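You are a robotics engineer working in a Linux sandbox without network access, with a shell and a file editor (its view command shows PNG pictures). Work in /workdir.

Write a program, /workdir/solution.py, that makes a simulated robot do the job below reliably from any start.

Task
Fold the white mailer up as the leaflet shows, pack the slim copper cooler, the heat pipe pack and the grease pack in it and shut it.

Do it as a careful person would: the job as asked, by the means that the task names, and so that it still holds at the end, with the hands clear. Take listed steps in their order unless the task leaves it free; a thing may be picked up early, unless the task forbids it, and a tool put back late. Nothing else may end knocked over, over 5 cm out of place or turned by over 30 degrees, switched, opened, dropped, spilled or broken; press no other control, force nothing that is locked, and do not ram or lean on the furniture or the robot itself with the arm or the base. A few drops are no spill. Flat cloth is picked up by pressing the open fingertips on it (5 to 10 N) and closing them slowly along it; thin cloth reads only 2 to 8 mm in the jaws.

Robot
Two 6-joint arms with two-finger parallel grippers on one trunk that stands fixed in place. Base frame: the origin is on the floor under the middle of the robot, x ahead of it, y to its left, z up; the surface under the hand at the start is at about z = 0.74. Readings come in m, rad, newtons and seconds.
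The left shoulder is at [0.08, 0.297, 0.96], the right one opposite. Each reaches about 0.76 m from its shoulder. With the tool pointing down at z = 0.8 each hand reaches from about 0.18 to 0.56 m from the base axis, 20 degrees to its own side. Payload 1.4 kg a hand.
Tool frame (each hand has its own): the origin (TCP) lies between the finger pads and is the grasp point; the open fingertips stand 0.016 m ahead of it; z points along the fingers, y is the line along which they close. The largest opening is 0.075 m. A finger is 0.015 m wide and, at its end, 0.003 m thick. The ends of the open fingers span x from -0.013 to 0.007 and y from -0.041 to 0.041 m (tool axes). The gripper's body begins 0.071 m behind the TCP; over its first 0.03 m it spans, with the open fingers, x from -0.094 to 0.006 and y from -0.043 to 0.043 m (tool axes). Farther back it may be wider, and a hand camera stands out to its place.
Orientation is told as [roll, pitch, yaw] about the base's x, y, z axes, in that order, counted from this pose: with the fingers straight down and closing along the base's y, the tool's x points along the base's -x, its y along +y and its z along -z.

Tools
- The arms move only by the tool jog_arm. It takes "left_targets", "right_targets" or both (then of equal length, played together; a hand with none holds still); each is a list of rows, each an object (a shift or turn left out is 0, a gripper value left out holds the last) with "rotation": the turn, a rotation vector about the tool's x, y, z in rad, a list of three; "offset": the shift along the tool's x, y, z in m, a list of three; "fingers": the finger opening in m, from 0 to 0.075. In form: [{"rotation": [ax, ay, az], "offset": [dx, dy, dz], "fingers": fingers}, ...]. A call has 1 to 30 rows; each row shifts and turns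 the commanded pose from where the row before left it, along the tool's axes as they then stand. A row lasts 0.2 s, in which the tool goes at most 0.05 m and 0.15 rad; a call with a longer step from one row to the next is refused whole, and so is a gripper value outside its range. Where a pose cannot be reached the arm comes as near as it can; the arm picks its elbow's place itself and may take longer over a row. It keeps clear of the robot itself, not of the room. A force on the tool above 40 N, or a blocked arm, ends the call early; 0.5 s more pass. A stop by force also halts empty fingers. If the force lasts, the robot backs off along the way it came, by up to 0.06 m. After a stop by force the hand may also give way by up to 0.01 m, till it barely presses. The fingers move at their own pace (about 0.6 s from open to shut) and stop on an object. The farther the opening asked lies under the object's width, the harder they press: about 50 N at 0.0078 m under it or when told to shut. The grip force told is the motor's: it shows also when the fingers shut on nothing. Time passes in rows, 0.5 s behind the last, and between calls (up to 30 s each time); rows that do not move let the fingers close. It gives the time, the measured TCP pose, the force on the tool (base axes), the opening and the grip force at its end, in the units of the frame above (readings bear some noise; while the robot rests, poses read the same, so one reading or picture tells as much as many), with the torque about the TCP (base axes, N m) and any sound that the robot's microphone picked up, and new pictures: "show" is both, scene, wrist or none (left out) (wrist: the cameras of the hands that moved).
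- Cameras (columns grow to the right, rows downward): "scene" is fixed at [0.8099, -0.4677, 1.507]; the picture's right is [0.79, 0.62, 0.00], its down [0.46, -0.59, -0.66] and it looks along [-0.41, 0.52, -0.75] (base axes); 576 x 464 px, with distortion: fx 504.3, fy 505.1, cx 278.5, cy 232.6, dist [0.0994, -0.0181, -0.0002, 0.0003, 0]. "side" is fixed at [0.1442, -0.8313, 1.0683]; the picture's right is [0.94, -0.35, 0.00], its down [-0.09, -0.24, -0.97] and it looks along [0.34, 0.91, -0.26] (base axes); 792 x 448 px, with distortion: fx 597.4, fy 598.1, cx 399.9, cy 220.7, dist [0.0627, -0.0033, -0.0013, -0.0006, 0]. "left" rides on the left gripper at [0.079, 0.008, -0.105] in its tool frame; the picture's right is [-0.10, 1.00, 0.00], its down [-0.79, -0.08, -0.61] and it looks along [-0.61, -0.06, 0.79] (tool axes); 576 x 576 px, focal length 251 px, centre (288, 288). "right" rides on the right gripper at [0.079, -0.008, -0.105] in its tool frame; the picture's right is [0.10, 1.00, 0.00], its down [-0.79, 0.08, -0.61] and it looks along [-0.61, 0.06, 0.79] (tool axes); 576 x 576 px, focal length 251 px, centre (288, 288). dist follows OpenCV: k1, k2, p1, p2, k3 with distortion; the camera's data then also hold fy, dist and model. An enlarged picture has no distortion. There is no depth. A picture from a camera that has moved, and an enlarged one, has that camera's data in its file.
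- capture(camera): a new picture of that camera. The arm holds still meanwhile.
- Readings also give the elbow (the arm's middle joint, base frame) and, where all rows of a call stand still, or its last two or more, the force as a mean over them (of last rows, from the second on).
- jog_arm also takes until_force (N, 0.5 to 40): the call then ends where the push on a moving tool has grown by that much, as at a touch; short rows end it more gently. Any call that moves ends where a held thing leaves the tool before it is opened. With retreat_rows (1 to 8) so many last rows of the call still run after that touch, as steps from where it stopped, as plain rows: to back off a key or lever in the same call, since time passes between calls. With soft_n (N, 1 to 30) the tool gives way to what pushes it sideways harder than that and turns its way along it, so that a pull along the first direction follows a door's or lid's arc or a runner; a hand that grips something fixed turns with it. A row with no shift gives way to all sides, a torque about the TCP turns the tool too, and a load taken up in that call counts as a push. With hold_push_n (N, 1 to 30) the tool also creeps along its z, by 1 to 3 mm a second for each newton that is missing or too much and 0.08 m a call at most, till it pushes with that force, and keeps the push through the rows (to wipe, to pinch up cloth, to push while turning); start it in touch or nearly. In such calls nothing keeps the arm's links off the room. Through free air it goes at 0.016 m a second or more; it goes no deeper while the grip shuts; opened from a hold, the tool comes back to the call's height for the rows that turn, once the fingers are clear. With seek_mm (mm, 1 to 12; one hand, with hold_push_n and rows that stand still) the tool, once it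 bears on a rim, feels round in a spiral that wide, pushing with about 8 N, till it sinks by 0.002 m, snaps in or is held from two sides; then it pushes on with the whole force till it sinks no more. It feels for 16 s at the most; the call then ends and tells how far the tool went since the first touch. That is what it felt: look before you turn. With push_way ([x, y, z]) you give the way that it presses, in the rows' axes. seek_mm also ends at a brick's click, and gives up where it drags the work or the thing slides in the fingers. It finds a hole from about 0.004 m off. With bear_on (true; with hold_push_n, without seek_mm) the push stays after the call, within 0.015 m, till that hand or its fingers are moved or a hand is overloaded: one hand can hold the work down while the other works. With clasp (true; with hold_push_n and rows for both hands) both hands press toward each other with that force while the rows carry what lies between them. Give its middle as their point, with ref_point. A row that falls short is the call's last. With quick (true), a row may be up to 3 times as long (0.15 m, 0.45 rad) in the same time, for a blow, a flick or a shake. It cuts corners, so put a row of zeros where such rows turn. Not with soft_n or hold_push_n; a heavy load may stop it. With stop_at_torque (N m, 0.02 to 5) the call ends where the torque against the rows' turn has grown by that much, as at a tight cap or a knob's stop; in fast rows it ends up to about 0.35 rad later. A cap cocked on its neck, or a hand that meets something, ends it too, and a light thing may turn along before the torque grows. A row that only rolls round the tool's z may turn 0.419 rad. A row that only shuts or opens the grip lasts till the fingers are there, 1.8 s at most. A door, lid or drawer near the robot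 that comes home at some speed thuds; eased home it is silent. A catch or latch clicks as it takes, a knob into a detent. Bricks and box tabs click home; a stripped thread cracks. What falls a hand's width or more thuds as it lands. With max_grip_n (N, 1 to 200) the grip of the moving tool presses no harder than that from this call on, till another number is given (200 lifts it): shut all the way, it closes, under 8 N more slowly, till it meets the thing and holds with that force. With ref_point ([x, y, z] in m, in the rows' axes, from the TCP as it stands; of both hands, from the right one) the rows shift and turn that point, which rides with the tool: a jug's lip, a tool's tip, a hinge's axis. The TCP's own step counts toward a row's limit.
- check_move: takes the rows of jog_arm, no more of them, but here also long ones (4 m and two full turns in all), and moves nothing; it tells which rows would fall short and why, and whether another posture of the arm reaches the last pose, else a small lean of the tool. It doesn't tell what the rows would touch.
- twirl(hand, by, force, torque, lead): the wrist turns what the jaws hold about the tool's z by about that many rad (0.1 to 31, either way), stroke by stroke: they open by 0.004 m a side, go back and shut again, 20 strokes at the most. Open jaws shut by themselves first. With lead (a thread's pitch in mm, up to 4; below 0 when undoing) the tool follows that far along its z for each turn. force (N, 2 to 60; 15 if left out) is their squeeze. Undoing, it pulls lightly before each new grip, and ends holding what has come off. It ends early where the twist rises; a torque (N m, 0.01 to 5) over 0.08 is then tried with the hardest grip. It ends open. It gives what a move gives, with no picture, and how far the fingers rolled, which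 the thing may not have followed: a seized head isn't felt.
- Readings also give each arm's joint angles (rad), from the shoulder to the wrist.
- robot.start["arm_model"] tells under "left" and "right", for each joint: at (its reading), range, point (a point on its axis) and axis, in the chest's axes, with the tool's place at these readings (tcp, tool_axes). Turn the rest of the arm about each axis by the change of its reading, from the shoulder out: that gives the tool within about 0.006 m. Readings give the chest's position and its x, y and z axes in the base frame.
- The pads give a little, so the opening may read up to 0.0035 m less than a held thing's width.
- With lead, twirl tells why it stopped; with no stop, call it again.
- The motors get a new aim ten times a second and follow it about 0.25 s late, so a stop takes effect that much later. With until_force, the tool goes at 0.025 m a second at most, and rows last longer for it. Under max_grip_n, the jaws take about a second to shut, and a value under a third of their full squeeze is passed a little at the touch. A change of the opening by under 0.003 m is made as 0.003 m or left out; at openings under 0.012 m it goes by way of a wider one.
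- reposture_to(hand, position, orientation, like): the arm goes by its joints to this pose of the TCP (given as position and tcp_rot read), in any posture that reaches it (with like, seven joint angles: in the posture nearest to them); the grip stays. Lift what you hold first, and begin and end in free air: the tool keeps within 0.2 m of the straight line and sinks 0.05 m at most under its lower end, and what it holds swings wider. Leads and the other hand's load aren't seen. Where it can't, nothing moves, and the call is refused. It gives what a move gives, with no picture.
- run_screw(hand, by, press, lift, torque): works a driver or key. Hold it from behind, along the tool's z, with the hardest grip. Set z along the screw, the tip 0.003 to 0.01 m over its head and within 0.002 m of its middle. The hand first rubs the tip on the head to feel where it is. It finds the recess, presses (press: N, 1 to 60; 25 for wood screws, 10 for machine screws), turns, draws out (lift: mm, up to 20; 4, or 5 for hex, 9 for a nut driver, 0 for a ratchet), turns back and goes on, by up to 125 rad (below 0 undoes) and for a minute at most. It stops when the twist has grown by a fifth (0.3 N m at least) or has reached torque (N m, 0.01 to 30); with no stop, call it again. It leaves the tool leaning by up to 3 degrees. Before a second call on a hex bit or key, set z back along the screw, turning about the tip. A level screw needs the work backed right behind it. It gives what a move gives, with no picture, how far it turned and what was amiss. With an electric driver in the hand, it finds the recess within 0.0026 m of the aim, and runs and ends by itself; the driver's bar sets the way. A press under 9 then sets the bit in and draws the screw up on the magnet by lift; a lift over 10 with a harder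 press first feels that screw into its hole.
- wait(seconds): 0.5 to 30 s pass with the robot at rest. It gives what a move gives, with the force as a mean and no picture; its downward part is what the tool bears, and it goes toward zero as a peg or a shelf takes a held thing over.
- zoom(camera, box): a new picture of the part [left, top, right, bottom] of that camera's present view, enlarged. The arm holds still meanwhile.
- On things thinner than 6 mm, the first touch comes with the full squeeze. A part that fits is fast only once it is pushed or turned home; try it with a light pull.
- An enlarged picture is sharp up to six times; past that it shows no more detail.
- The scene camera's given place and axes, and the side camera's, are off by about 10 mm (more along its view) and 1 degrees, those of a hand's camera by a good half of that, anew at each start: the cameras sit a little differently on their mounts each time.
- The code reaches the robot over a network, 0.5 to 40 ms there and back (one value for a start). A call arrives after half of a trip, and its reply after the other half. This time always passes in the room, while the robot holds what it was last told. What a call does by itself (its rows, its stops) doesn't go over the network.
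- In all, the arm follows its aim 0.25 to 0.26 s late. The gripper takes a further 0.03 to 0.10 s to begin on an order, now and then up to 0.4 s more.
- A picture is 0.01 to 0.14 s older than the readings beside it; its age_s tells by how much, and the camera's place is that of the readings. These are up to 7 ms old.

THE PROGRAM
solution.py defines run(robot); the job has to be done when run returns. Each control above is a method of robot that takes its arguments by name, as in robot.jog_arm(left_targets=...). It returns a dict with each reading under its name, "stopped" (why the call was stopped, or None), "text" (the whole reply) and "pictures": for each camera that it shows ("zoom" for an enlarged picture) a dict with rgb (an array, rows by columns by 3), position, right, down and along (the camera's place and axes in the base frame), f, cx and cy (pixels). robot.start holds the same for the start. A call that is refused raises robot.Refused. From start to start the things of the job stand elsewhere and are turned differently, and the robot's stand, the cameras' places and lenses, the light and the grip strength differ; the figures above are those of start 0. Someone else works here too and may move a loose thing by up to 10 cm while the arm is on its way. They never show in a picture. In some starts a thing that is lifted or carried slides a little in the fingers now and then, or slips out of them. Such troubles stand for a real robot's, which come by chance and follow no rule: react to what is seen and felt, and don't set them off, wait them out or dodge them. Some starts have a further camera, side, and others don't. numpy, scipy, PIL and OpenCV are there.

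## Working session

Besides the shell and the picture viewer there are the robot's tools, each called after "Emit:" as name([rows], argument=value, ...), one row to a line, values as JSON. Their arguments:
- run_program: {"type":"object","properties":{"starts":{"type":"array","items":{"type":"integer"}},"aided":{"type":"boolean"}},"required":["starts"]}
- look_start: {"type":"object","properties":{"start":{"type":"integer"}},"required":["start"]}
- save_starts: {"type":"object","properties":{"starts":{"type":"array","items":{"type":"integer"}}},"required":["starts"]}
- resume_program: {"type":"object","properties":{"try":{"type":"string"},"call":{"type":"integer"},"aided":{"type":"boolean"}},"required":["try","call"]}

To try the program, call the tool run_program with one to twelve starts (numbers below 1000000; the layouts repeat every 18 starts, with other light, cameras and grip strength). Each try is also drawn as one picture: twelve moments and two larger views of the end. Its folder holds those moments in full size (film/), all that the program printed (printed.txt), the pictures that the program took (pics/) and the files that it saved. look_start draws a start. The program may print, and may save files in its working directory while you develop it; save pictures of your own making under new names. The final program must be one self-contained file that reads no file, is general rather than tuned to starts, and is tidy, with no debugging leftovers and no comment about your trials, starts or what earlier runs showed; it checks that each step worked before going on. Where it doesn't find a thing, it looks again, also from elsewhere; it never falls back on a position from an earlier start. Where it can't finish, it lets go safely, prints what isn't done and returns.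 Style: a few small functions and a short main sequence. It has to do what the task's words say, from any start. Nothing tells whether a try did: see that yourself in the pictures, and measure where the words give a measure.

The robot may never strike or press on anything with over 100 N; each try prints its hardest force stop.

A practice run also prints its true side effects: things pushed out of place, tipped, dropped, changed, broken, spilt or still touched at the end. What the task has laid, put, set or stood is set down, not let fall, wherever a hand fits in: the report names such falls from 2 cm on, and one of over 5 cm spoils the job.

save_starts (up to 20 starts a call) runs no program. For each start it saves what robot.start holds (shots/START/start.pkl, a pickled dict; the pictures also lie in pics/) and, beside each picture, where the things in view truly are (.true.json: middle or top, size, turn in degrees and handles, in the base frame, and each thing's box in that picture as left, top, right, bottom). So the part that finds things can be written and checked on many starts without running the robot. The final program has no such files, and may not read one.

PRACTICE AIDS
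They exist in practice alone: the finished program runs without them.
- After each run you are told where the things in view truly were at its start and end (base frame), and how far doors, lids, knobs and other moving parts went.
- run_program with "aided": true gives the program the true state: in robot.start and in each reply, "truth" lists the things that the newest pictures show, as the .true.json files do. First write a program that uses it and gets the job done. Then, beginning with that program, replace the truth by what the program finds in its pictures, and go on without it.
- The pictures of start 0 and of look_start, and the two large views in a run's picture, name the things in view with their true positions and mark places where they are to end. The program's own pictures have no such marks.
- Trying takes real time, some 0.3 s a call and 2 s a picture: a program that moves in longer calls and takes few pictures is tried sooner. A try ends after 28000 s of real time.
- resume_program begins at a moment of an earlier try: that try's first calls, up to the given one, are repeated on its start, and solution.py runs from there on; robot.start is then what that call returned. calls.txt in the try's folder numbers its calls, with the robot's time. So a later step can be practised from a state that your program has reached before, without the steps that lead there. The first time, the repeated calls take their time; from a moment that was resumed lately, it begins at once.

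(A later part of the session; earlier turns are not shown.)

Emit:
run_program(starts=[33,23,32,35,21,25,27,29], aided=true)

```text
start 33: the program ran to its end; ended at 1090 s after 1130 calls; force stops 0; side effects: none; picture: runs/113_start33/film.png
truly, at the start (base frame, m): white mailer middle [0.406, -0.028, 0.741], turned -108.0 degrees; slim copper cooler middle [0.375, 0.226, 0.748], turned -90.0 degrees; white mailer inside top [0.41, -0.029, 0.743], turned -108.0 degrees; heat pipe pack middle [0.506, -0.347, 0.748], turned -95.0 degrees; grease pack middle [0.544, 0.212, 0.748], turned -64.0 degrees; white mailer left front ear middle [0.357, 0.109, 0.741], turned to -0.0 degrees (shut 90.0, open 0.0); white mailer left inner wall middle [0.469, 0.164, 0.741], turned to 0.0 degrees (shut 90.0, open 0.0); white mailer left wall top middle [0.457, 0.129, 0.741], turned to 0.0 degrees (shut 90.0, open 0.0); white mailer left outer wall middle [0.446, 0.093, 0.741], turned to -0.0 degrees (shut 90.0, open 0.0); white mailer right front ear middle [0.286, -0.11, 0.741], turned to -0.0 degrees (shut 90.0, open 0.0); white mailer right wall top middle [0.355, -0.185, 0.741], turned to 0.0 degrees (shut 90.0, open 0.0); white mailer right outer wall middle [0.367, -0.149, 0.741], turned to -0.0 degrees (shut 90.0, open 0.0); white mailer right inner wall middle [0.344, -0.22, 0.741], turned to 0.0 degrees (shut 90.0, open 0.0); white mailer front wall middle [0.321, 0.0, 0.741], turned to 0.0 degrees (shut 90.0, open 0.0); white mailer right back ear middle [0.456, -0.165, 0.741], turned to 0.0 degrees (shut 90.0, open 0.0); white mailer left back ear middle [0.527, 0.054, 0.741], turned to 0.0 degrees (shut 90.0, open 0.0)
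truly, at the end (base frame, m): white mailer middle [0.381, 0.002, 0.741], turned -90.0 degrees; slim copper cooler middle [0.379, 0.001, 0.751], turned 89.0 degrees; white mailer inside top [0.385, 0.002, 0.743], turned -90.0 degrees; heat pipe pack middle [0.371, -0.002, 0.767], turned -90.0 degrees; grease pack middle [0.37, 0.002, 0.783], turned -90.0 degrees; white mailer right wall top middle [0.381, -0.089, 0.809], turned to 93.7 degrees (shut 90.0, open 0.0); white mailer left wall top middle [0.382, 0.092, 0.809], turned to 93.0 degrees (shut 90.0, open 0.0); white mailer right front ear middle [0.349, -0.088, 0.774], turned to 89.5 degrees (shut 90.0, open 0.0); white mailer right lid wing middle [0.383, -0.08, 0.782], turned to 91.1 degrees (shut 90.0, open 0.0); white mailer left front ear middle [0.35, 0.092, 0.774], turned to 89.5 degrees (shut 90.0, open 0.0); white mailer right outer wall middle [0.381, -0.092, 0.776], turned to 89.6 degrees (shut 90.0, open 0.0); white mailer left lid wing middle [0.383, 0.083, 0.782], turned to 91.8 degrees (shut 90.0, open 0.0); white mailer right inner wall middle [0.381, -0.085, 0.776], turned to 85.7 degrees (shut 90.0, open 0.0); white mailer left outer wall middle [0.382, 0.095, 0.776], turned to 89.6 degrees (shut 90.0, open 0.0); white mailer left inner wall middle [0.382, 0.088, 0.776], turned to 86.4 degrees (shut 90.0, open 0.0); white mailer lid middle [0.382, 0.002, 0.807], turned to 91.5 degrees (shut 90.0, open 0.0)
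truly, parts that move: white mailer left front ear turns from 90 (shut) to 0 (open) degrees: -0 at the start, -63 to 150.1 on the way, 89.5 at the end; white mailer left inner wall turns from 90 (shut) to 0 (open) degrees: 0 at the start, 0 to 110 on the way, 86.4 at the end; white mailer left wall top turns from 90 (shut) to 0 (open) degrees: 0 at the start, -0.2 to 99 on the way, 93 at the end; white mailer left outer wall turns from 90 (shut) to 0 (open) degrees: -0 at the start, -0 to 90.4 on the way, 89.6 at the end; white mailer right front ear turns from 90 (shut) to 0 (open) degrees: -0 at the start, -63 to 151 on the way, 89.5 at the end; white mailer right wall top turns from 90 (shut) to 0 (open) degrees: 0 at the start, -0.3 to 99.2 on the way, 93.7 at the end; white mailer right outer wall turns from 90 (shut) to 0 (open) degrees: -0 at the start, -0 to 90.4 on the way, 89.6 at the end; white mailer right inner wall turns from 90 (shut) to 0 (open) degrees: 0 at the start, 0 to 108.3 on the way, 85.7 at the end

start 23: the program ran to its end; ended at 1251 s after 1298 calls; force stops 0; side effects: none; picture: runs/113_start23/film.png
truly, at the start (base frame, m): white mailer middle [0.392, 0.032, 0.741], turned -93.0 degrees; slim copper cooler middle [0.448, 0.376, 0.748], turned 29.0 degrees; white mailer inside top [0.396, 0.032, 0.743], turned -93.0 degrees; heat pipe pack middle [0.497, -0.26, 0.748], turned 36.0 degrees; grease pack middle [0.65, 0.385, 0.748], turned -63.0 degrees; white mailer left wall top middle [0.4, 0.197, 0.741], turned to 0.0 degrees (shut 90.0, open 0.0); white mailer left front ear middle [0.308, 0.151, 0.741], turned to -0.0 degrees (shut 90.0, open 0.0); white mailer left inner wall middle [0.401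, 0.233, 0.741], turned to 0.0 degrees (shut 90.0, open 0.0); white mailer left outer wall middle [0.398, 0.159, 0.741], turned to -0.0 degrees (shut 90.0, open 0.0); white mailer left back ear middle [0.486, 0.143, 0.741], turned to 0.0 degrees (shut 90.0, open 0.0); white mailer front wall middle [0.301, 0.036, 0.741], turned to 0.0 degrees (shut 90.0, open 0.0); white mailer back wall middle [0.482, 0.028, 0.741], turned to -0.0 degrees (shut 90.0, open 0.0); white mailer left lid wing middle [0.576, 0.13, 0.741], turned to 0.0 degrees (shut 90.0, open 0.0); white mailer right front ear middle [0.297, -0.079, 0.741], turned to -0.0 degrees (shut 90.0, open 0.0); white mailer lid middle [0.571, 0.023, 0.741], turned to -0.0 degrees (shut 90.0, open 0.0); white mailer right inner wall middle [0.382, -0.169, 0.741], turned to 0.0 degrees (shut 90.0, open 0.0)
truly, at the end (base frame, m): white mailer middle [0.37, -0.003, 0.741], turned -91.0 degrees; slim copper cooler middle [0.367, -0.005, 0.751], turned -91.0 degrees; white mailer inside top [0.374, -0.004, 0.743], turned -91.0 degrees; heat pipe pack middle [0.36, -0.007, 0.767], turned 90.0 degrees; grease pack middle [0.632, 0.376, 0.754], turned -63.0 degrees; white mailer right wall top middle [0.369, -0.094, 0.809], turned to 93.1 degrees (shut 90.0, open 0.0); white mailer left wall top middle [0.372, 0.087, 0.809], turned to 93.7 degrees (shut 90.0, open 0.0); white mailer right lid wing middle [0.442, -0.087, 0.868], turned to 89.5 degrees (shut 90.0, open 0.0); white mailer left lid wing middle [0.445, 0.077, 0.868], turned to 90.7 degrees (shut 90.0, open 0.0); white mailer right front ear middle [0.337, -0.093, 0.774], turned to 89.5 degrees (shut 90.0, open 0.0); white mailer left front ear middle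 [0.34, 0.087, 0.774], turned to 89.5 degrees (shut 90.0, open 0.0); white mailer right outer wall middle [0.369, -0.097, 0.776], turned to 89.6 degrees (shut 90.0, open 0.0); white mailer left outer wall middle [0.372, 0.09, 0.776], turned to 89.6 degrees (shut 90.0, open 0.0); white mailer right inner wall middle [0.369, -0.09, 0.776], turned to 86.3 degrees (shut 90.0, open 0.0); white mailer left inner wall middle [0.372, 0.083, 0.776], turned to 85.7 degrees (shut 90.0, open 0.0); white mailer right back ear middle [0.401, -0.094, 0.774], turned to 89.5 degrees (shut 90.0, open 0.0)
truly, parts that move: white mailer left wall top turns from 90 (shut) to 0 (open) degrees: 0 at the start, -0.1 to 98.1 on the way, 93.7 at the end; white mailer left front ear turns from 90 (shut) to 0 (open) degrees: -0 at the start, -72.2 to 149.7 on the way, 89.5 at the end; white mailer left inner wall turns from 90 (shut) to 0 (open) degrees: 0 at the start, 0 to 110.3 on the way, 85.7 at the end; white mailer left outer wall turns from 90 (shut) to 0 (open) degrees: -0 at the start, -0.1 to 90.4 on the way, 89.6 at the end; white mailer left back ear turns from 90 (shut) to 0 (open) degrees: 0 at the start, 0 to 157.2 on the way, 89.5 at the end; white mailer front wall turns from 90 (shut) to 0 (open) degrees: 0 at the start, 0 to 159.4 on the way, 89.5 at the end; white mailer back wall turns from 90 (shut) to 0 (open) degrees: -0 at the start, -0 to 90.3 on the way, 89.4 at the end; white mailer left lid wing turns from 90 (shut) to 0 (open) degrees: 0 at the start, -0.5 to 155.6 on the way, 90.7 at the end

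start 32: the program ran to its end; ended at 1087 s after 1127 calls; force stops 0; side effects: none; picture: runs/113_start32/film.png
truly, at the start (base frame, m): white mailer middle [0.329, 0.083, 0.741], turned -99.0 degrees; slim copper cooler middle [0.627, 0.226, 0.748], turned 80.0 degrees; white mailer inside top [0.333, 0.082, 0.743], turned -99.0 degrees; heat pipe pack middle [0.615, -0.246, 0.748], turned 95.0 degrees; grease pack middle [0.481, 0.334, 0.748], turned -166.0 degrees; white mailer left inner wall middle [0.36, 0.282, 0.741], turned to 0.0 degrees (shut 90.0, open 0.0); white mailer left wall top middle [0.355, 0.245, 0.741], turned to 0.0 degrees (shut 90.0, open 0.0); white mailer left outer wall middle [0.349, 0.208, 0.741], turned to -0.0 degrees (shut 90.0, open 0.0); white mailer left back ear middle [0.435, 0.182, 0.741], turned to 0.0 degrees (shut 90.0, open 0.0); white mailer right outer wall middle [0.309, -0.043, 0.741], turned to -0.0 degrees (shut 90.0, open 0.0); white mailer right wall top middle [0.304, -0.08, 0.741], turned to 0.0 degrees (shut 90.0, open 0.0); white mailer right front ear middle [0.223, -0.017, 0.741], turned to -0.0 degrees (shut 90.0, open 0.0); white mailer left front ear middle [0.259, 0.21, 0.741], turned to -0.0 degrees (shut 90.0, open 0.0); white mailer right inner wall middle [0.298, -0.117, 0.741], turned to 0.0 degrees (shut 90.0, open 0.0); white mailer right back ear middle [0.399, -0.045, 0.741], turned to 0.0 degrees (shut 90.0, open 0.0); white mailer front wall middle [0.24, 0.096, 0.741], turned to 0.0 degrees (shut 90.0, open 0.0)
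truly, at the end (base frame, m): white mailer middle [0.347, -0.012, 0.741], turned -88.0 degrees; slim copper cooler middle [0.343, -0.015, 0.751], turned 93.0 degrees; white mailer inside top [0.351, -0.012, 0.743], turned -88.0 degrees; heat pipe pack middle [0.339, -0.017, 0.767], turned 94.0 degrees; grease pack middle [0.337, -0.016, 0.783], turned 93.0 degrees; white mailer right wall top middle [0.351, -0.102, 0.809], turned to 93.4 degrees (shut 90.0, open 0.0); white mailer left wall top middle [0.344, 0.078, 0.809], turned to 94.6 degrees (shut 90.0, open 0.0); white mailer right lid wing middle [0.352, -0.094, 0.782], turned to 90.3 degrees (shut 90.0, open 0.0); white mailer right front ear middle [0.319, -0.103, 0.774], turned to 89.5 degrees (shut 90.0, open 0.0); white mailer left lid wing middle [0.346, 0.07, 0.782], turned to 90.4 degrees (shut 90.0, open 0.0); white mailer right outer wall middle [0.351, -0.106, 0.776], turned to 89.6 degrees (shut 90.0, open 0.0); white mailer right inner wall middle [0.351, -0.099, 0.776], turned to 86.0 degrees (shut 90.0, open 0.0); white mailer left outer wall middle [0.344, 0.081, 0.776], turned to 89.6 degrees (shut 90.0, open 0.0); white mailer left front ear middle [0.312, 0.077, 0.774], turned to 89.5 degrees (shut 90.0, open 0.0); white mailer left inner wall middle [0.344, 0.074, 0.775], turned to 84.7 degrees (shut 90.0, open 0.0); white mailer lid middle [0.348, -0.012, 0.807], turned to 91.5 degrees (shut 90.0, open 0.0)
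truly, parts that move: white mailer left inner wall turns from 90 (shut) to 0 (open) degrees: 0 at the start, 0 to 110.1 on the way, 84.7 at the end; white mailer left wall top turns from 90 (shut) to 0 (open) degrees: 0 at the start, -0.1 to 99.5 on the way, 94.6 at the end; white mailer left outer wall turns from 90 (shut) to 0 (open) degrees: -0 at the start, -0.1 to 90.4 on the way, 89.6 at the end; white mailer left back ear turns from 90 (shut) to 0 (open) degrees: 0 at the start, 0 to 160 on the way, 89.5 at the end; white mailer right outer wall turns from 90 (shut) to 0 (open) degrees: -0 at the start, -0.2 to 90.4 on the way, 89.6 at the end; white mailer right wall top turns from 90 (shut) to 0 (open) degrees: 0 at the start, 0 to 98.2 on the way, 93.4 at the end; white mailer right front ear turns from 90 (shut) to 0 (open) degrees: -0 at the start, -72 to 150.5 on the way, 89.5 at the end; white mailer left front ear turns from 90 (shut) to 0 (open) degrees: -0 at the start, -72 to 148 on the way, 89.5 at the end

start 35: the program ran to its end; ended at 1141 s after 1153 calls; force stops 0; side effects: none; picture: runs/113_start35/film.png
truly, at the start (base frame, m): white mailer middle [0.329, -0.156, 0.741], turned -36.0 degrees; slim copper cooler middle [0.306, 0.162, 0.748], turned -31.0 degrees; white mailer inside top [0.331, -0.153, 0.743], turned -36.0 degrees; heat pipe pack middle [0.315, -0.38, 0.748], turned 13.0 degrees; grease pack middle [0.549, 0.224, 0.748], turned 176.0 degrees; white mailer left lid wing middle [0.346, 0.052, 0.741], turned to 0.0 degrees (shut 90.0, open 0.0); white mailer left back ear middle [0.287, -0.016, 0.741], turned to 0.0 degrees (shut 90.0, open 0.0); white mailer front wall middle [0.276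, -0.229, 0.741], turned to 0.0 degrees (shut 90.0, open 0.0); white mailer left wall top middle [0.195, -0.06, 0.741], turned to -0.0 degrees (shut 90.0, open 0.0); white mailer left inner wall middle [0.165, -0.038, 0.741], turned to -0.0 degrees (shut 90.0, open 0.0); white mailer left outer wall middle [0.225, -0.082, 0.741], turned to -0.0 degrees (shut 90.0, open 0.0); white mailer left front ear middle [0.183, -0.161, 0.741], turned to -0.0 degrees (shut 90.0, open 0.0); white mailer lid middle [0.433, -0.01, 0.741], turned to -0.0 degrees (shut 90.0, open 0.0); white mailer back wall middle [0.382, -0.082, 0.741], turned to -0.0 degrees (shut 90.0, open 0.0); white mailer right front ear middle [0.37, -0.296, 0.741], turned to -0.0 degrees (shut 90.0, open 0.0); white mailer right outer wall middle [0.432, -0.23, 0.741], turned to -0.0 degrees (shut 90.0, open 0.0)
truly, at the end (base frame, m): white mailer middle [0.386, -0.003, 0.741], turned -89.0 degrees; slim copper cooler middle [0.388, -0.002, 0.751], turned -88.0 degrees; white mailer inside top [0.39, -0.003, 0.743], turned -89.0 degrees; heat pipe pack middle [0.387, -0.005, 0.767], turned 92.0 degrees; grease pack middle [0.38, 0.003, 0.783], turned 91.0 degrees; white mailer right wall top middle [0.388, -0.093, 0.809], turned to 93.1 degrees (shut 90.0, open 0.0); white mailer left wall top middle [0.385, 0.087, 0.809], turned to 93.0 degrees (shut 90.0, open 0.0); white mailer right front ear middle [0.356, -0.093, 0.774], turned to 89.5 degrees (shut 90.0, open 0.0); white mailer left front ear middle [0.353, 0.087, 0.774], turned to 89.5 degrees (shut 90.0, open 0.0); white mailer right lid wing middle [0.389, -0.085, 0.782], turned to 89.5 degrees (shut 90.0, open 0.0); white mailer left lid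 wing middle [0.387, 0.079, 0.782], turned to 90.5 degrees (shut 90.0, open 0.0); white mailer right outer wall middle [0.388, -0.096, 0.776], turned to 89.6 degrees (shut 90.0, open 0.0); white mailer left outer wall middle [0.385, 0.091, 0.776], turned to 89.6 degrees (shut 90.0, open 0.0); white mailer right inner wall middle [0.388, -0.089, 0.776], turned to 86.3 degrees (shut 90.0, open 0.0); white mailer left inner wall middle [0.385, 0.084, 0.776], turned to 86.4 degrees (shut 90.0, open 0.0); white mailer lid middle [0.387, -0.003, 0.807], turned to 91.5 degrees (shut 90.0, open 0.0)
truly, parts that move: white mailer left lid wing turns from 90 (shut) to 0 (open) degrees: 0 at the start, -1.5 to 155.2 on the way, 90.5 at the end; white mailer left back ear turns from 90 (shut) to 0 (open) degrees: 0 at the start, 0 to 157.4 on the way, 89.5 at the end; white mailer front wall turns from 90 (shut) to 0 (open) degrees: 0 at the start, 0 to 158.3 on the way, 89.4 at the end; white mailer left wall top turns from 90 (shut) to 0 (open) degrees: -0 at the start, -0.1 to 99.5 on the way, 93 at the end; white mailer left inner wall turns from 90 (shut) to 0 (open) degrees: -0 at the start, -0 to 110.6 on the way, 86.4 at the end; white mailer left outer wall turns from 90 (shut) to 0 (open) degrees: -0 at the start, -0 to 90.4 on the way, 89.6 at the end; white mailer left front ear turns from 90 (shut) to 0 (open) degrees: -0 at the start, -68.8 to 150.8 on the way, 89.5 at the end; white mailer lid turns from 90 (shut) to 0 (open) degrees: -0 at the start, -71 to 91.5 on the way, 91.5 at the end

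start 21: the program ran to its end; ended at 1208 s after 1245 calls; force stops 0; side effects: none; picture: runs/113_start21/film.png
truly, at the start (base frame, m): white mailer middle [0.456, -0.01, 0.741], turned -116.0 degrees; slim copper cooler middle [0.63, 0.434, 0.748], turned 148.0 degrees; white mailer inside top [0.46, -0.012, 0.743], turned -116.0 degrees; heat pipe pack middle [0.641, -0.262, 0.748], turned -97.0 degrees; grease pack middle [0.441, 0.235, 0.748], turned -49.0 degrees; white mailer right front ear middle [0.326, -0.075, 0.741], turned to -0.0 degrees (shut 90.0, open 0.0); white mailer left front ear middle [0.427, 0.132, 0.741], turned to -0.0 degrees (shut 90.0, open 0.0); white mailer right outer wall middle [0.401, -0.125, 0.741], turned to -0.0 degrees (shut 90.0, open 0.0); white mailer right wall top middle [0.384, -0.158, 0.741], turned to 0.0 degrees (shut 90.0, open 0.0); white mailer front wall middle [0.375, 0.029, 0.741], turned to 0.0 degrees (shut 90.0, open 0.0); white mailer right inner wall middle [0.368, -0.192, 0.741], turned to 0.0 degrees (shut 90.0, open 0.0); white mailer left outer wall middle [0.512, 0.104, 0.741], turned to -0.0 degrees (shut 90.0, open 0.0); white mailer right back ear middle [0.486, -0.153, 0.741], turned to 0.0 degrees (shut 90.0, open 0.0); white mailer left wall top middle [0.528, 0.138, 0.741], turned to 0.0 degrees (shut 90.0, open 0.0); white mailer left inner wall middle [0.545, 0.171, 0.741], turned to 0.0 degrees (shut 90.0, open 0.0); white mailer back wall middle [0.538, -0.05, 0.741], turned to -0.0 degrees (shut 90.0, open 0.0)
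truly, at the end (base frame, m): white mailer middle [0.386, 0.002, 0.741], turned -92.0 degrees; slim copper cooler middle [0.383, 0.002, 0.751], turned 88.0 degrees; white mailer inside top [0.39, 0.002, 0.743], turned -92.0 degrees; heat pipe pack middle [0.376, 0.001, 0.767], turned 89.0 degrees; grease pack middle [0.374, -0.001, 0.783], turned -92.0 degrees; white mailer right wall top middle [0.383, -0.088, 0.809], turned to 93.0 degrees (shut 90.0, open 0.0); white mailer left wall top middle [0.39, 0.093, 0.809], turned to 92.7 degrees (shut 90.0, open 0.0); white mailer left front ear middle [0.358, 0.094, 0.774], turned to 89.5 degrees (shut 90.0, open 0.0); white mailer right front ear middle [0.351, -0.086, 0.774], turned to 89.5 degrees (shut 90.0, open 0.0); white mailer right lid wing middle [0.385, -0.08, 0.782], turned to 89.6 degrees (shut 90.0, open 0.0); white mailer left lid wing middle [0.391, 0.084, 0.782], turned to 91.1 degrees (shut 90.0, open 0.0); white mailer right outer wall middle [0.383, -0.091, 0.776], turned to 89.6 degrees (shut 90.0, open 0.0); white mailer right inner wall middle [0.383, -0.084, 0.776], turned to 86.3 degrees (shut 90.0, open 0.0); white mailer left outer wall middle [0.39, 0.096, 0.776], turned to 89.6 degrees (shut 90.0, open 0.0); white mailer left inner wall middle [0.389, 0.089, 0.776], turned to 86.7 degrees (shut 90.0, open 0.0); white mailer lid middle [0.387, 0.002, 0.807], turned to 91.5 degrees (shut 90.0, open 0.0)
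truly, parts that move: white mailer right front ear turns from 90 (shut) to 0 (open) degrees: -0 at the start, -71.2 to 149.2 on the way, 89.5 at the end; white mailer left front ear turns from 90 (shut) to 0 (open) degrees: -0 at the start, -71.2 to 151.2 on the way, 89.5 at the end; white mailer right outer wall turns from 90 (shut) to 0 (open) degrees: -0 at the start, -0.1 to 90.4 on the way, 89.6 at the end; white mailer right wall top turns from 90 (shut) to 0 (open) degrees: 0 at the start, -0.1 to 99 on the way, 93 at the end; white mailer front wall turns from 90 (shut) to 0 (open) degrees: 0 at the start, 0 to 159.1 on the way, 89.4 at the end; white mailer right inner wall turns from 90 (shut) to 0 (open) degrees: 0 at the start, 0 to 109.9 on the way, 86.3 at the end; white mailer left outer wall turns from 90 (shut) to 0 (open) degrees: -0 at the start, -0.1 to 90.4 on the way, 89.6 at the end; white mailer right back ear turns from 90 (shut) to 0 (open) degrees: 0 at the start, 0 to 160.4 on the way, 89.5 at the end

start 25: the program ran to its end; ended at 1180 s after 1215 calls; force stops 0; side effects: none; picture: runs/113_start25/film.png
truly, at the start (base frame, m): white mailer middle [0.42, -0.009, 0.741], turned -144.0 degrees; slim copper cooler middle [0.383, 0.181, 0.748], turned 0.0 degrees; white mailer inside top [0.423, -0.012, 0.743], turned -144.0 degrees; heat pipe pack middle [0.46, -0.437, 0.748], turned -154.0 degrees; grease pack middle [0.464, 0.262, 0.748], turned -36.0 degrees; white mailer front wall middle [0.367, 0.064, 0.741], turned to 0.0 degrees (shut 90.0, open 0.0); white mailer right front ear middle [0.275, -0.004, 0.741], turned to -0.0 degrees (shut 90.0, open 0.0); white mailer left front ear middle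 [0.461, 0.131, 0.741], turned to -0.0 degrees (shut 90.0, open 0.0); white mailer right wall top middle [0.287, -0.106, 0.741], turned to 0.0 degrees (shut 90.0, open 0.0); white mailer right outer wall middle [0.317, -0.084, 0.741], turned to -0.0 degrees (shut 90.0, open 0.0); white mailer right inner wall middle [0.257, -0.127, 0.741], turned to 0.0 degrees (shut 90.0, open 0.0); white mailer right back ear middle [0.379, -0.149, 0.741], turned to 0.0 degrees (shut 90.0, open 0.0); white mailer left outer wall middle [0.524, 0.066, 0.741], turned to -0.0 degrees (shut 90.0, open 0.0); white mailer right lid wing middle [0.438, -0.217, 0.741], turned to 0.0 degrees (shut 90.0, open 0.0); white mailer back wall middle [0.473, -0.083, 0.741], turned to -0.0 degrees (shut 90.0, open 0.0); white mailer left wall top middle [0.554, 0.087, 0.741], turned to 0.0 degrees (shut 90.0, open 0.0)
truly, at the end (base frame, m): white mailer middle [0.357, 0.003, 0.741], turned -91.0 degrees; slim copper cooler middle [0.353, 0.0, 0.751], turned -91.0 degrees; white mailer inside top [0.361, 0.003, 0.743], turned -91.0 degrees; heat pipe pack middle [0.346, -0.004, 0.767], turned -91.0 degrees; grease pack middle [0.344, 0.004, 0.783], turned -91.0 degrees; white mailer right wall top middle [0.355, -0.087, 0.809], turned to 93.1 degrees (shut 90.0, open 0.0); white mailer left wall top middle [0.358, 0.093, 0.809], turned to 93.6 degrees (shut 90.0, open 0.0); white mailer right lid wing middle [0.357, -0.079, 0.782], turned to 89.1 degrees (shut 90.0, open 0.0); white mailer left front ear middle [0.327, 0.094, 0.774], turned to 89.5 degrees (shut 90.0, open 0.0); white mailer left lid wing middle [0.36, 0.085, 0.782], turned to 91.1 degrees (shut 90.0, open 0.0); white mailer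 right front ear middle [0.323, -0.086, 0.774], turned to 89.5 degrees (shut 90.0, open 0.0); white mailer right outer wall middle [0.355, -0.09, 0.776], turned to 89.6 degrees (shut 90.0, open 0.0); white mailer left outer wall middle [0.358, 0.097, 0.776], turned to 89.6 degrees (shut 90.0, open 0.0); white mailer right inner wall middle [0.355, -0.083, 0.776], turned to 86.3 degrees (shut 90.0, open 0.0); white mailer left inner wall middle [0.358, 0.089, 0.776], turned to 85.8 degrees (shut 90.0, open 0.0); white mailer right back ear middle [0.386, -0.088, 0.774], turned to 89.5 degrees (shut 90.0, open 0.0)
truly, parts that move: white mailer front wall turns from 90 (shut) to 0 (open) degrees: 0 at the start, 0 to 158.9 on the way, 89.4 at the end; white mailer right front ear turns from 90 (shut) to 0 (open) degrees: -0 at the start, -70.8 to 147.8 on the way, 89.5 at the end; white mailer left front ear turns from 90 (shut) to 0 (open) degrees: -0 at the start, -70.8 to 150.5 on the way, 89.5 at the end; white mailer right wall top turns from 90 (shut) to 0 (open) degrees: 0 at the start, -0.4 to 99.7 on the way, 93.1 at the end; white mailer right outer wall turns from 90 (shut) to 0 (open) degrees: -0 at the start, -0.1 to 90.4 on the way, 89.6 at the end; white mailer right inner wall turns from 90 (shut) to 0 (open) degrees: 0 at the start, 0 to 111 on the way, 86.3 at the end; white mailer right back ear turns from 90 (shut) to 0 (open) degrees: 0 at the start, 0 to 157.7 on the way, 89.5 at the end; white mailer left outer wall turns from 90 (shut) to 0 (open) degrees: -0 at the start, -0.1 to 90.4 on the way, 89.6 at the end

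start 27: the program ran to its end; ended at 1189 s after 1208 calls; force stops 0; side effects: none; picture: runs/113_start27/film.png
truly, at the start (base frame, m): white mailer middle [0.435, 0.132, 0.741], turned 150.0 degrees; slim copper cooler middle [0.475, 0.448, 0.748], turned -98.0 degrees; white mailer inside top [0.433, 0.128, 0.743], turned 150.0 degrees; heat pipe pack middle [0.307, -0.225, 0.748], turned 76.0 degrees; grease pack middle [0.294, 0.363, 0.748], turned 178.0 degrees; white mailer right lid wing middle [0.252, 0.031, 0.741], turned to 0.0 degrees (shut 90.0, open 0.0); white mailer lid middle [0.345, -0.023, 0.741], turned to -0.0 degrees (shut 90.0, open 0.0); white mailer tuck flap middle [0.302, -0.097, 0.741], turned to -0.0 degrees (shut 90.0, open 0.0); white mailer right back ear middle [0.291, 0.113, 0.741], turned to 0.0 degrees (shut 90.0, open 0.0); white mailer back wall middle [0.39, 0.054, 0.741], turned to -0.0 degrees (shut 90.0, open 0.0); white mailer right inner wall middle [0.261, 0.233, 0.741], turned to 0.0 degrees (shut 90.0, open 0.0); white mailer right wall top middle [0.293, 0.215, 0.741], turned to 0.0 degrees (shut 90.0, open 0.0); white mailer right outer wall middle [0.325, 0.196, 0.741], turned to -0.0 degrees (shut 90.0, open 0.0); white mailer right front ear middle [0.381, 0.267, 0.741], turned to -0.0 degrees (shut 90.0, open 0.0); white mailer left lid wing middle [0.438, -0.077, 0.741], turned to 0.0 degrees (shut 90.0, open 0.0); white mailer left back ear middle [0.49, -0.003, 0.741], turned to 0.0 degrees (shut 90.0, open 0.0)
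truly, at the end (base frame, m): white mailer middle [0.358, 0.001, 0.741], turned -92.0 degrees; slim copper cooler middle [0.353, 0.0, 0.751], turned 87.0 degrees; white mailer inside top [0.362, 0.001, 0.743], turned -92.0 degrees; heat pipe pack middle [0.348, 0.0, 0.767], turned 89.0 degrees; grease pack middle [0.344, -0.005, 0.783], turned 87.0 degrees; white mailer left wall top middle [0.361, 0.091, 0.809], turned to 93.1 degrees (shut 90.0, open 0.0); white mailer right wall top middle [0.355, -0.089, 0.809], turned to 93.1 degrees (shut 90.0, open 0.0); white mailer left front ear middle [0.33, 0.092, 0.774], turned to 89.5 degrees (shut 90.0, open 0.0); white mailer left lid wing middle [0.363, 0.082, 0.782], turned to 91.2 degrees (shut 90.0, open 0.0); white mailer right lid wing middle [0.357, -0.081, 0.782], turned to 90.3 degrees (shut 90.0, open 0.0); white mailer right front ear middle [0.323, -0.088, 0.774], turned to 89.5 degrees (shut 90.0, open 0.0); white mailer left outer wall middle [0.362, 0.094, 0.776], turned to 89.6 degrees (shut 90.0, open 0.0); white mailer right outer wall middle [0.355, -0.093, 0.776], turned to 89.6 degrees (shut 90.0, open 0.0); white mailer left inner wall middle [0.361, 0.087, 0.776], turned to 86.3 degrees (shut 90.0, open 0.0); white mailer right inner wall middle [0.355, -0.086, 0.776], turned to 86.3 degrees (shut 90.0, open 0.0); white mailer lid middle [0.359, 0.001, 0.807], turned to 91.5 degrees (shut 90.0, open 0.0)
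truly, parts that move: white mailer right lid wing turns from 90 (shut) to 0 (open) degrees: 0 at the start, -0.3 to 155.1 on the way, 90.3 at the end; white mailer lid turns from 90 (shut) to 0 (open) degrees: -0 at the start, -71 to 91.5 on the way, 91.5 at the end; white mailer tuck flap turns from 90 (shut) to 0 (open) degrees: -0 at the start, -22.8 to 117.6 on the way, 88.1 at the end; white mailer right back ear turns from 90 (shut) to 0 (open) degrees: 0 at the start, 0 to 157 on the way, 89.5 at the end; white mailer back wall turns from 90 (shut) to 0 (open) degrees: -0 at the start, -0.2 to 90.9 on the way, 90.9 at the end; white mailer right inner wall turns from 90 (shut) to 0 (open) degrees: 0 at the start, 0 to 110.8 on the way, 86.3 at the end; white mailer right wall top turns from 90 (shut) to 0 (open) degrees: 0 at the start, -0.1 to 99.1 on the way, 93.1 at the end; white mailer right outer wall turns from 90 (shut) to 0 (open) degrees: -0 at the start, -0.2 to 90.4 on the way, 89.6 at the end

start 29: the program ran to its end; ended at 1254 s after 1289 calls; force stops 0; side effects: none; picture: runs/113_start29/film.png
truly, at the start (base frame, m): white mailer middle [0.394, 0.074, 0.741], turned 95.0 degrees; slim copper cooler middle [0.273, 0.38, 0.748], turned -28.0 degrees; white mailer inside top [0.39, 0.074, 0.743], turned 95.0 degrees; heat pipe pack middle [0.391, -0.262, 0.748], turned 59.0 degrees; grease pack middle [0.455, 0.414, 0.748], turned 38.0 degrees; white mailer left lid wing middle [0.224, -0.048, 0.741], turned to 0.0 degrees (shut 90.0, open 0.0); white mailer left back ear middle [0.315, -0.048, 0.741], turned to 0.0 degrees (shut 90.0, open 0.0); white mailer back wall middle [0.303, 0.066, 0.741], turned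 to -0.0 degrees (shut 90.0, open 0.0); white mailer lid middle [0.215, 0.059, 0.741], turned to -0.0 degrees (shut 90.0, open 0.0); white mailer right inner wall middle [0.377, 0.275, 0.741], turned to 0.0 degrees (shut 90.0, open 0.0); white mailer right back ear middle [0.295, 0.181, 0.741], turned to 0.0 degrees (shut 90.0, open 0.0); white mailer right wall top middle [0.38, 0.238, 0.741], turned to 0.0 degrees (shut 90.0, open 0.0); white mailer left outer wall middle [0.405, -0.053, 0.741], turned to -0.0 degrees (shut 90.0, open 0.0); white mailer right outer wall middle [0.383, 0.201, 0.741], turned to -0.0 degrees (shut 90.0, open 0.0); white mailer tuck flap middle [0.13, 0.051, 0.741], turned to -0.0 degrees (shut 90.0, open 0.0); white mailer left wall top middle [0.408, -0.09, 0.741], turned to 0.0 degrees (shut 90.0, open 0.0)
truly, at the end (base frame, m): white mailer middle [0.349, -0.01, 0.741], turned -99.0 degrees; slim copper cooler middle [0.344, -0.015, 0.751], turned -99.0 degrees; white mailer inside top [0.353, -0.011, 0.743], turned -99.0 degrees; heat pipe pack middle [0.339, -0.011, 0.767], turned 81.0 degrees; grease pack middle [0.333, -0.013, 0.783], turned -99.0 degrees; white mailer right wall top middle [0.335, -0.099, 0.809], turned to 93.2 degrees (shut 90.0, open 0.0); white mailer left wall top middle [0.363, 0.079, 0.809], turned to 93.1 degrees (shut 90.0, open 0.0); white mailer right lid wing middle [0.338, -0.091, 0.782], turned to 89.5 degrees (shut 90.0, open 0.0); white mailer right outer wall middle [0.335, -0.102, 0.776], turned to 89.6 degrees (shut 90.0, open 0.0); white mailer right inner wall middle [0.336, -0.095, 0.776], turned to 86.2 degrees (shut 90.0, open 0.0); white mailer right front ear middle [0.304, -0.094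, 0.774], turned to 89.5 degrees (shut 90.0, open 0.0); white mailer left front ear middle [0.332, 0.084, 0.774], turned to 89.5 degrees (shut 90.0, open 0.0); white mailer left lid wing middle [0.363, 0.071, 0.782], turned to 90.7 degrees (shut 90.0, open 0.0); white mailer right back ear middle [0.366, -0.104, 0.774], turned to 89.5 degrees (shut 90.0, open 0.0); white mailer left outer wall middle [0.364, 0.082, 0.776], turned to 89.6 degrees (shut 90.0, open 0.0); white mailer lid middle [0.35, -0.01, 0.807], turned to 91.5 degrees (shut 90.0, open 0.0)
truly, parts that move: white mailer left lid wing turns from 90 (shut) to 0 (open) degrees: 0 at the start, -0.3 to 155.6 on the way, 90.7 at the end; white mailer left back ear turns from 90 (shut) to 0 (open) degrees: 0 at the start, 0 to 156.8 on the way, 89.5 at the end; white mailer back wall turns from 90 (shut) to 0 (open) degrees: -0 at the start, -0.2 to 90.9 on the way, 90.9 at the end; white mailer lid turns from 90 (shut) to 0 (open) degrees: -0 at the start, -68.1 to 91.5 on the way, 91.5 at the end; white mailer right inner wall turns from 90 (shut) to 0 (open) degrees: 0 at the start, 0 to 109.1 on the way, 86.2 at the end; white mailer right back ear turns from 90 (shut) to 0 (open) degrees: 0 at the start, 0 to 159.2 on the way, 89.5 at the end; white mailer right wall top turns from 90 (shut) to 0 (open) degrees: 0 at the start, -0.1 to 99.5 on the way, 93.2 at the end; white mailer left outer wall turns from 90 (shut) to 0 (open) degrees: -0 at the start, -0.1 to 90.4 on the way, 89.6 at the end
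```

```bash
cd /workdir/dev; cp final.py old/final_113.py; python su.py 113
```

```text
113_start21 t 1208 cmin 74 tint 5335 1873 1041 {'Fl': '56', 'w+': '90', 'w-': '91', 'L': '-39'}
  strokes 3 finds 7 t 170 at [ -0.7 405.1 -1.5] err [-0.7 1.1 0.5] c=111 edge 324.0
    n09 t=371 inspect at [-7.3 404. -1.4] err [-0.3 1. 0.6] c=149
    n10 t=403 inspect at [-6.3 404.1 -1.4] err [-0.3 1.1 0.6] i-=8/8 c=148
  n18  off [('o+', '90', '79')]
    find heat p v8 s=0.60 [290. 577. 168.5] err [-1. -1. 0.5]
    find heat p v1 s=0.65 [285. 584.5 167.] err [-6. 6.5 -1.]
    find heat p v8 s=0.63 [317. 515. 163.] err [-1. 1. 0.]
    find heat p v1 s=0.75 [319. 516. 163.] err [1. 2. 0.]
    n27 t=1093 inspect at [-1.9 389.3 -0.9] err [1.1 1.3 1.1] c=112
  n30  off [('L', '92', '83')]
  DONE
  last n30 t=1208 inspect at [-2.2 388.6 -1.8] err [-0.2 2.6 0.2] L=92/83 c=132
113_start23 t 954 cmin 66 tint 4788 1520 {'Fl': '57', 'w+': '90', 'w-': '91', 'L': '-40'}
  strokes 2 finds 6 t 131 at [ -1.1 366.4 0.8] err [-2.1 -3.6 0.8] c=113 edge 220.0
  TROUBLE ('the grease pack could not be picked up',) <pack:1131 pick:1078>
  FAILED pack the grease pack Trouble('the grease pack could not be picked up') ['pack:1131', 'pick:1078']
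    find grease v8 s=0.41 [-378. 618. 28.5] err [-2. -14. 1.5]
    find grease v8 s=0.43 [-377.5 616.5 28.5] err [-1.5 -15.5 1.5]
    find grease v8 s=0.42 [-377.5 617.5 28.5] err [-1.5 -14.5 1.5]
    find grease v8 s=0.43 [-377. 617. 28.5] err [-1. -15. 1.5]
    find grease v8 s=0.43 [-377. 617. 28.5] err [-1. -15. 1.5]
    find grease v8 s=0.43 [-378. 619. 28.5] err [-2. -13. 1.5]
    find grease v8 s=0.43 [-377. 618. 28.5] err [-1. -14. 1.5]
    find grease v8 s=0.43 [-378. 618. 28.5] err [-2. -14. 1.5]
    find grease v8 s=0.45 [-377. 617. 27.] err [-1. -15. 0.]
    find grease v8 s=0.43 [-378. 618. 28.5] err [-2. -14. 1.5]
  last n25 t=954 inspect at [2.1 366.9 -0.3] err [-0.9 -3.1 0.7] c=107
113_start25 t 1180 cmin 44 tint 7038 1999 1170 {'Fl': '56', 'w+': '88', 'w-': '91', 'L': '-39'}
  strokes 5 finds 8 t 229 at [ 0.6 356.8 -1.4] err [1.6 3.8 0.6] c=106 edge 176.0
    n11 t=470 inspect at [2.7 348.5 -3.2] err [1.7 3.5 -0.2] F=5/5 c=177
    n12 t=507 inspect at [2.7 348.3 -3.3] err [1.7 4.3 -0.3] F=17/16 c=168
    n13 t=550 inspect at [3.6 350.2 -1.9] err [1.6 3.2 0.1] F=92/92 fe+=-38/-36 fe-=-38/-37 c=153
  DONE
  last n31 t=1180 inspect at [1.1 361.5 -1.] err [4.1 4.5 0.] L=92/85 c=158
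113_start27 t 1189 cmin 76 tint 6512 1635 1082 {'Fl': '57', 'w+': '90', 'w-': '91', 'L': '-41'}
  strokes 7 finds 7 t 256 at [ 0.6 362.4 -1.1] err [ 2.6 5.4 -0.1] c=138 edge 176.0
  n28  off [('L', '92', '84')]
  DONE
  last n28 t=1189 inspect at [2.7 363. -2.2] err [3.7 5. -0.2] L=92/84 c=167
113_start29 t 1254 cmin 42 tint 8848 2260 1208 {'Fl': '56', 'w+': '90', 'w-': '91', 'L': '-39'}
  strokes 8 finds 7 t 324 at [ 0.6 350. -1.3] err [-4.4 4. 0.7] c=82 edge 176.0
  DONE
  last n28 t=1254 inspect at [8.3 353.7 -8.9] err [-1.7 4.7 0.1] L=92/87 c=134
113_start32 t 1087 cmin 52 tint 7356 2299 1476 {'Fl': '56', 'w+': '90', 'w-': '90', 'L': '-40'}
  strokes 2 finds 6 t 125 at [ 4.8 368.4 0.9] err [-1.2 -0.6 -0.1] c=118 edge 220.0
  DONE
  last n27 t=1087 inspect at [13.2 347.4 1.9] err [1.2 0.4 -0.1] L=92/88 c=150
113_start33 t 1090 cmin 65 tint 5458 1628 971 {'Fl': '54', 'w+': '91', 'w-': '92', 'L': '-37'}
  strokes 3 finds 8 t 189 at [ 0.6 363.2 -1.9] err [ -1.4 -10.8 0.1] c=114 edge 212.0
  n29  off [('L', '92', '83')]
  DONE
  last n29 t=1090 inspect at [-1.5 371.3 -0.1] err [0.5 -9.7 -0.1] L=92/83 c=146
113_start35 t 1141 cmin 48 tint 6106 2095 1083 {'Fl': '57', 'w+': '90', 'w-': '90', 'L': '-40'}
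  strokes 4 finds 7 t 191 at [ -0.5 363.5 1. ] err [ 1.5 -8.5 0. ] c=98 edge 164.0
  n28  off [('L', '92', '84')]
  DONE
  last n28 t=1141 inspect at [6.6 377.9 0.7] err [3.6 -8.1 -0.3] L=92/84 c=148
```

```bash
cd /workdir/dev; sed -n '/MARK 15/,$p' ../runs/113_start23/out.txt | cut -c1-170 | head -60; grep -n "find grease" ../runs/113_start23/out.txt | head -3
```

```text
--- MARK 15 call 938 t 954 F 12 cpu 82 (pack the heat pipe pack)
     L [-388.  639.   22.] e [-3.2 -2.1  0.5] F [ 0. -3.  3.] w 0.0 M [ -20.  -10. -150.] rot [0.2 0.2 0.3] stroke:931>
     L [-388.  639.   15.] e [-2.8 -3.1  0.8] F [ 0.  1. 11.] w 0.0 M [-240.   10. -120.] rot [ 0.2 -0.1  0.2] stroke:933>
     L [-368.  551.   15.] e [ -0.5  -1.7 -12.4] F [-1.  9. -1.] w 0.0 M [210.  90. -50.] rot [ 0.6 -0.5  0.1] stroke:934>
     L [-368.  550.   60.] e [-3.2 -5.7 -4.7] F [ 1. -0. -4.] w 0.0 M [ 140. -130.   10.] rot [-0.3  0.5  0.1] stroke:937>
     L [-371.  544.  105.] e [-1.4 -3.2 -0.7] F [ 0. -1. -4.] w 0.0 M [ 120. -140.   40.] rot [ 0.   0.3 -0.2] rise:815>
   find grease v8 s=0.41 [-378.   618.    28.5] err [ -2.  -14.    1.5]
     L [-378.  618.   22.] e [-0.4 -5.4 -2.7] F [ 0. -7.  3.] w 0.0 M [ 60.  90. -20.] rot [-0.5  0.1 -0.1] stroke:931>
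     L [-378.  618.   15.] e [  1.9 -15.2 -14.1] F [-1.  1.  8.] w 0.0 M [-200.  -10.  -70.] rot [-2.5 -0.3 -0.1] stroke:933>
     L [-360.  530.   15.] e [ -0.1  -5.6 -13.1] F [-1.  9. -1.] w 0.0 M [130.  70. -40.] rot [ 0.1 -0.7  0.2] stroke:934>
     L [-360.  524.   60.] e [-3.5 -8.7 -5. ] F [ 0. -1. -5.] w 0.0 M [ 130. -130.   70.] rot [-0.5  0.6  0.2] stroke:937>
     L [-364.  515.  105.] e [-2.9 -4.1 -0.6] F [ 1. -0. -4.] w 0.0 M [ 120. -150.   40.] rot [0.3 0.3 0. ] rise:815>
   find grease v8 s=0.43 [-377.5  616.5   28.5] err [ -1.5 -15.5   1.5]
     L [-378.  616.   22.] e [ -0.9 -10.5 -10. ] F [  1. -11.   2.] w 0.0 M [120. 140. -70.] rot [-1.2  0.1  0.2] stroke:931>
     L [-378.  616.   15.] e [  3.2 -15.7 -13.9] F [-1.  0.  9.] w 0.0 M [-170.  -10.  -60.] rot [-2.3 -0.4  0. ] stroke:933>
     L [-360.  528.   15.] e [  0.4  -6.  -13.2] F [-1.  9. -1.] w 0.0 M [150. 120. -30.] rot [ 0.2 -0.6  0. ] stroke:934>
     L [-359.  522.   60.] e [-3.7 -6.  -5.9] F [ 0.  0. -5.] w 0.0 M [ 130. -120.   30.] rot [-0.7  0.4  0.2] stroke:937>
     L [-363.  516.  105.] e [-1.2 -6.9 -1.2] F [ 1.  0. -3.] w 0.0 M [ 110. -160.   30.] rot [ 0.1  0.4 -0. ] rise:815>
   find grease v8 s=0.42 [-377.5  617.5   28.5] err [ -1.5 -14.5   1.5]
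     L [-378.  618.   22.] e [ 0.2 -7.1 -6.2] F [-1. -7.  2.] w 0.0 M [ 80. 120. -30.] rot [-0.9  0.2 -0.2] stroke:931>
     L [-378.  618.   15.] e [  1.3 -12.4 -13.7] F [-1.  0.  7.] w 0.0 M [-190.  -10. -110.] rot [-2.3 -0.3 -0.1] stroke:933>
     L [-360.  529.   15.] e [  1.9  -5.7 -13.3] F [-1. 11. -1.] w 0.0 M [180.  90. -60.] rot [ 0.  -0.7  0.1] stroke:934>
     L [-358.  524.   60.] e [-1.8 -8.5 -6.1] F [-1. -2. -5.] w 0.0 M [ 140. -110.   50.] rot [-0.6  0.4  0.1] stroke:937>
     L [-360.  515.  105.] e [-2.3 -1.8 -2.9] F [ 1.  0. -4.] w 0.0 M [ 110. -140.   60.] rot [0.4 0.4 0. ] rise:815>
   find grease v8 s=0.43 [-377.   617.    28.5] err [ -1.  -15.    1.5]
     L [-377.  617.   22.] e [ 0.2 -3.7 -1.8] F [-0. -6.  3.] w 0.0 M [120. 110.  10.] rot [-0.2  0.1 -0.1] stroke:931>
     L [-377.  617.   15.] e [  1.5 -15.5 -14.9] F [0. 0. 9.] w 0.0 M [-180.    0.  -70.] rot [-2.7 -0.4 -0.1] stroke:933>
     L [-360.  529.   15.] e [  2.2  -6.8 -13.2] F [-1. 10. -1.] w 0.0 M [150.  80. -30.] rot [-0.2 -0.7  0.1] stroke:934>
     L [-357.  522.   60.] e [-1.5 -6.6 -3.6] F [-0. -2. -5.] w 0.0 M [ 110. -100.    0.] rot [-0.5  0.3  0.1] stroke:937>
     L [-359.  515.  105.] e [-1.2 -4.5 -1.7] F [-0. -2. -4.] w 0.0 M [ 140. -140.   30.] rot [-0.   0.3 -0.3] rise:815>
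   find grease v8 s=0.43 [-377.   617.    28.5] err [ -1.  -15.    1.5]
     L [-377.  617.   22.] e [ 0.4 -7.4 -7. ] F [-0. -8.  3.] w 0.0 M [120. 150. -10.] rot [-0.9  0.   0. ] stroke:931>
     L [-377.  617.   15.] e [  1.7 -17.2 -14.3] F [0. 2. 7.] w 0.0 M [-170.   10.  -80.] rot [-2.6 -0.3 -0.1] stroke:933>
     L [-360.  529.   15.] e [  1.5  -2.5 -13. ] F [-1. 10. -1.] w 0.0 M [130.  90.  20.] rot [ 0.5 -0.7  0. ] stroke:934>
     L [-358.  526.   60.] e [-2.2 -7.  -4.1] F [ 0. -0. -4.] w 0.0 M [140. -70.  80.] rot [-0.4  0.4 -0.1] stroke:937>
     L [-360.  519.  105.] e [-1.7 -7.1 -2. ] F [ 1. -1. -4.] w 0.0 M [ 140. -140.   50.] rot [ 0.1  0.2 -0.1] rise:815>
   find grease v8 s=0.43 [-378.   619.    28.5] err [ -2.  -13.    1.5]
     L [-378.  619.   22.] e [ 3.  -6.3 -5.7] F [  1. -10.   3.] w 0.0 M [ 70.  20. 120.] rot [-0.3  0.1 -0.3] stroke:931>
     L [-378.  619.   15.] e [  4.6 -12.8 -14.3] F [0. 0. 9.] w 0.0 M [-180.  -30.  -70.] rot [-2.  -0.4 -0.3] stroke:933>
     L [-360.  531.   15.] e [  2.3  -5.4 -13.4] F [-1.  9. -2.] w 0.0 M [80. 90.  0.] rot [ 0.3 -0.8  0.1] stroke:934>
     L [-358.  525.   60.] e [-0.7 -8.9 -5. ] F [ 0. -0. -4.] w 0.0 M [140. -80.   0.] rot [-0.7  0.3  0.1] stroke:937>
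     L [-359.  517.  105.] e [-0.7 -3.   1.7] F [-0.  0. -3.] w 0.0 M [ 120. -110.  -20.] rot [0.3 0.3 0.1] rise:815>
   find grease v8 s=0.43 [-377.   618.    28.5] err [ -1.  -14.    1.5]
     L [-377.  618.   22.] e [-1.6 -7.2 -4.2] F [  1. -11.   4.] w 0.0 M [100. 110. -20.] rot [-0.5  0.1  0.3] stroke:931>
     L [-377.  618.   15.] e [  1.6 -15.2 -14.4] F [-1.  3.  8.] w 0.0 M [-240.    0.  -40.] rot [-2.4 -0.4 -0.1] stroke:933>
     L [-360.  530.   15.] e [  1.8  -8.7 -12.8] F [-1.  7. -1.] w 0.0 M [200. 110. -80.] rot [-0.3 -0.8  0.1] stroke:934>
     L [-358.  521.   60.] e [-1.6 -6.9 -0.9] F [ 0. -2. -5.] w 0.0 M [ 120. -150.   40.] rot [-0.5  0.3  0.2] stroke:937>
     L [-359.  514.  105.] e [-0.7 -6.1 -0.7] F [-0. -0. -4.] w 0.0 M [ 160. -150.   40.] rot [0.  0.2 0.1] rise:815>
   find grease v8 s=0.43 [-378.   618.    28.5] err [ -2.  -14.    1.5]
     L [-378.  618.   22.] e [ 2.1 -7.7 -7.5] F [  0. -11.   2.] w 0.0 M [ 70.  30. 100.] rot [-0.5  0.2 -0.2] stroke:931>
     L [-378.  618.   15.] e [  4.7 -13.5 -14.2] F [-0.  3.  8.] w 0.0 M [-200.  -10. -110.] rot [-2.  -0.3 -0.4] stroke:933>
     L [-360.  530.   15.] e [  2.2  -6.7 -13.5] F [-1.  9. -2.] w 0.0 M [150.  90. -60.] rot [-0.2 -0.8  0. ] stroke:934>
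     L [-358.  523.   60.] e [-0.7 -8.  -4.6] F [ 0. -0. -4.] w 0.0 M [120. -70. -20.] rot [-0.5  0.3  0.1] stroke:937>
     L [-359.  515.  105.] e [ 0.1 -5.8 -0.4] F [ 1. -0. -3.] w 0.0 M [ 130. -140.   10.] rot [ 0.4  0.1 -0.1] rise:815>
   find grease v8 s=0.45 [-377.  617.   27.] err [ -1. -15.   0.]
     L [-377.  617.   22.] e [-0.5 -6.  -4.2] F [ 1. -8.  2.] w 0.0 M [110. 130. -40.] rot [-0.5  0.1  0.1] stroke:931>
     L [-377.  617.   15.] e [  4.  -17.4 -14. ] F [-0.  2.  7.] w 0.0 M [-200.  -20.  -70.] rot [-2.6 -0.4 -0.1] stroke:933>
     L [-360.  529.   15.] e [  1.9  -9.4 -13.5] F [-2. 10. -1.] w 0.0 M [160.  90. -30.] rot [-0.4 -0.8  0.1] stroke:934>
     L [-358.  519.   60.] e [-0.6 -7.8 -4.4] F [-1. -0. -3.] w 0.0 M [ 110. -110.   50.] rot [-0.4  0.3  0. ] stroke:937>
     L [-358.  512.  105.] e [-1.1 -5.   0.5] F [-1. -1. -3.] w 0.0 M [  90. -120.   50.] rot [ 0.5  0.3 -0.2] rise:815>
3:   find grease v8 s=0.52 [-387.5  641.    25.5] err [-2.5 -9.  -1.5]
29:   find grease v8 s=0.52 [-387.5  639.    27. ] err [ -2.5 -11.    0. ]
334:   find grease v8 s=0.41 [-378.   618.    28.5] err [ -2.  -14.    1.5]
```

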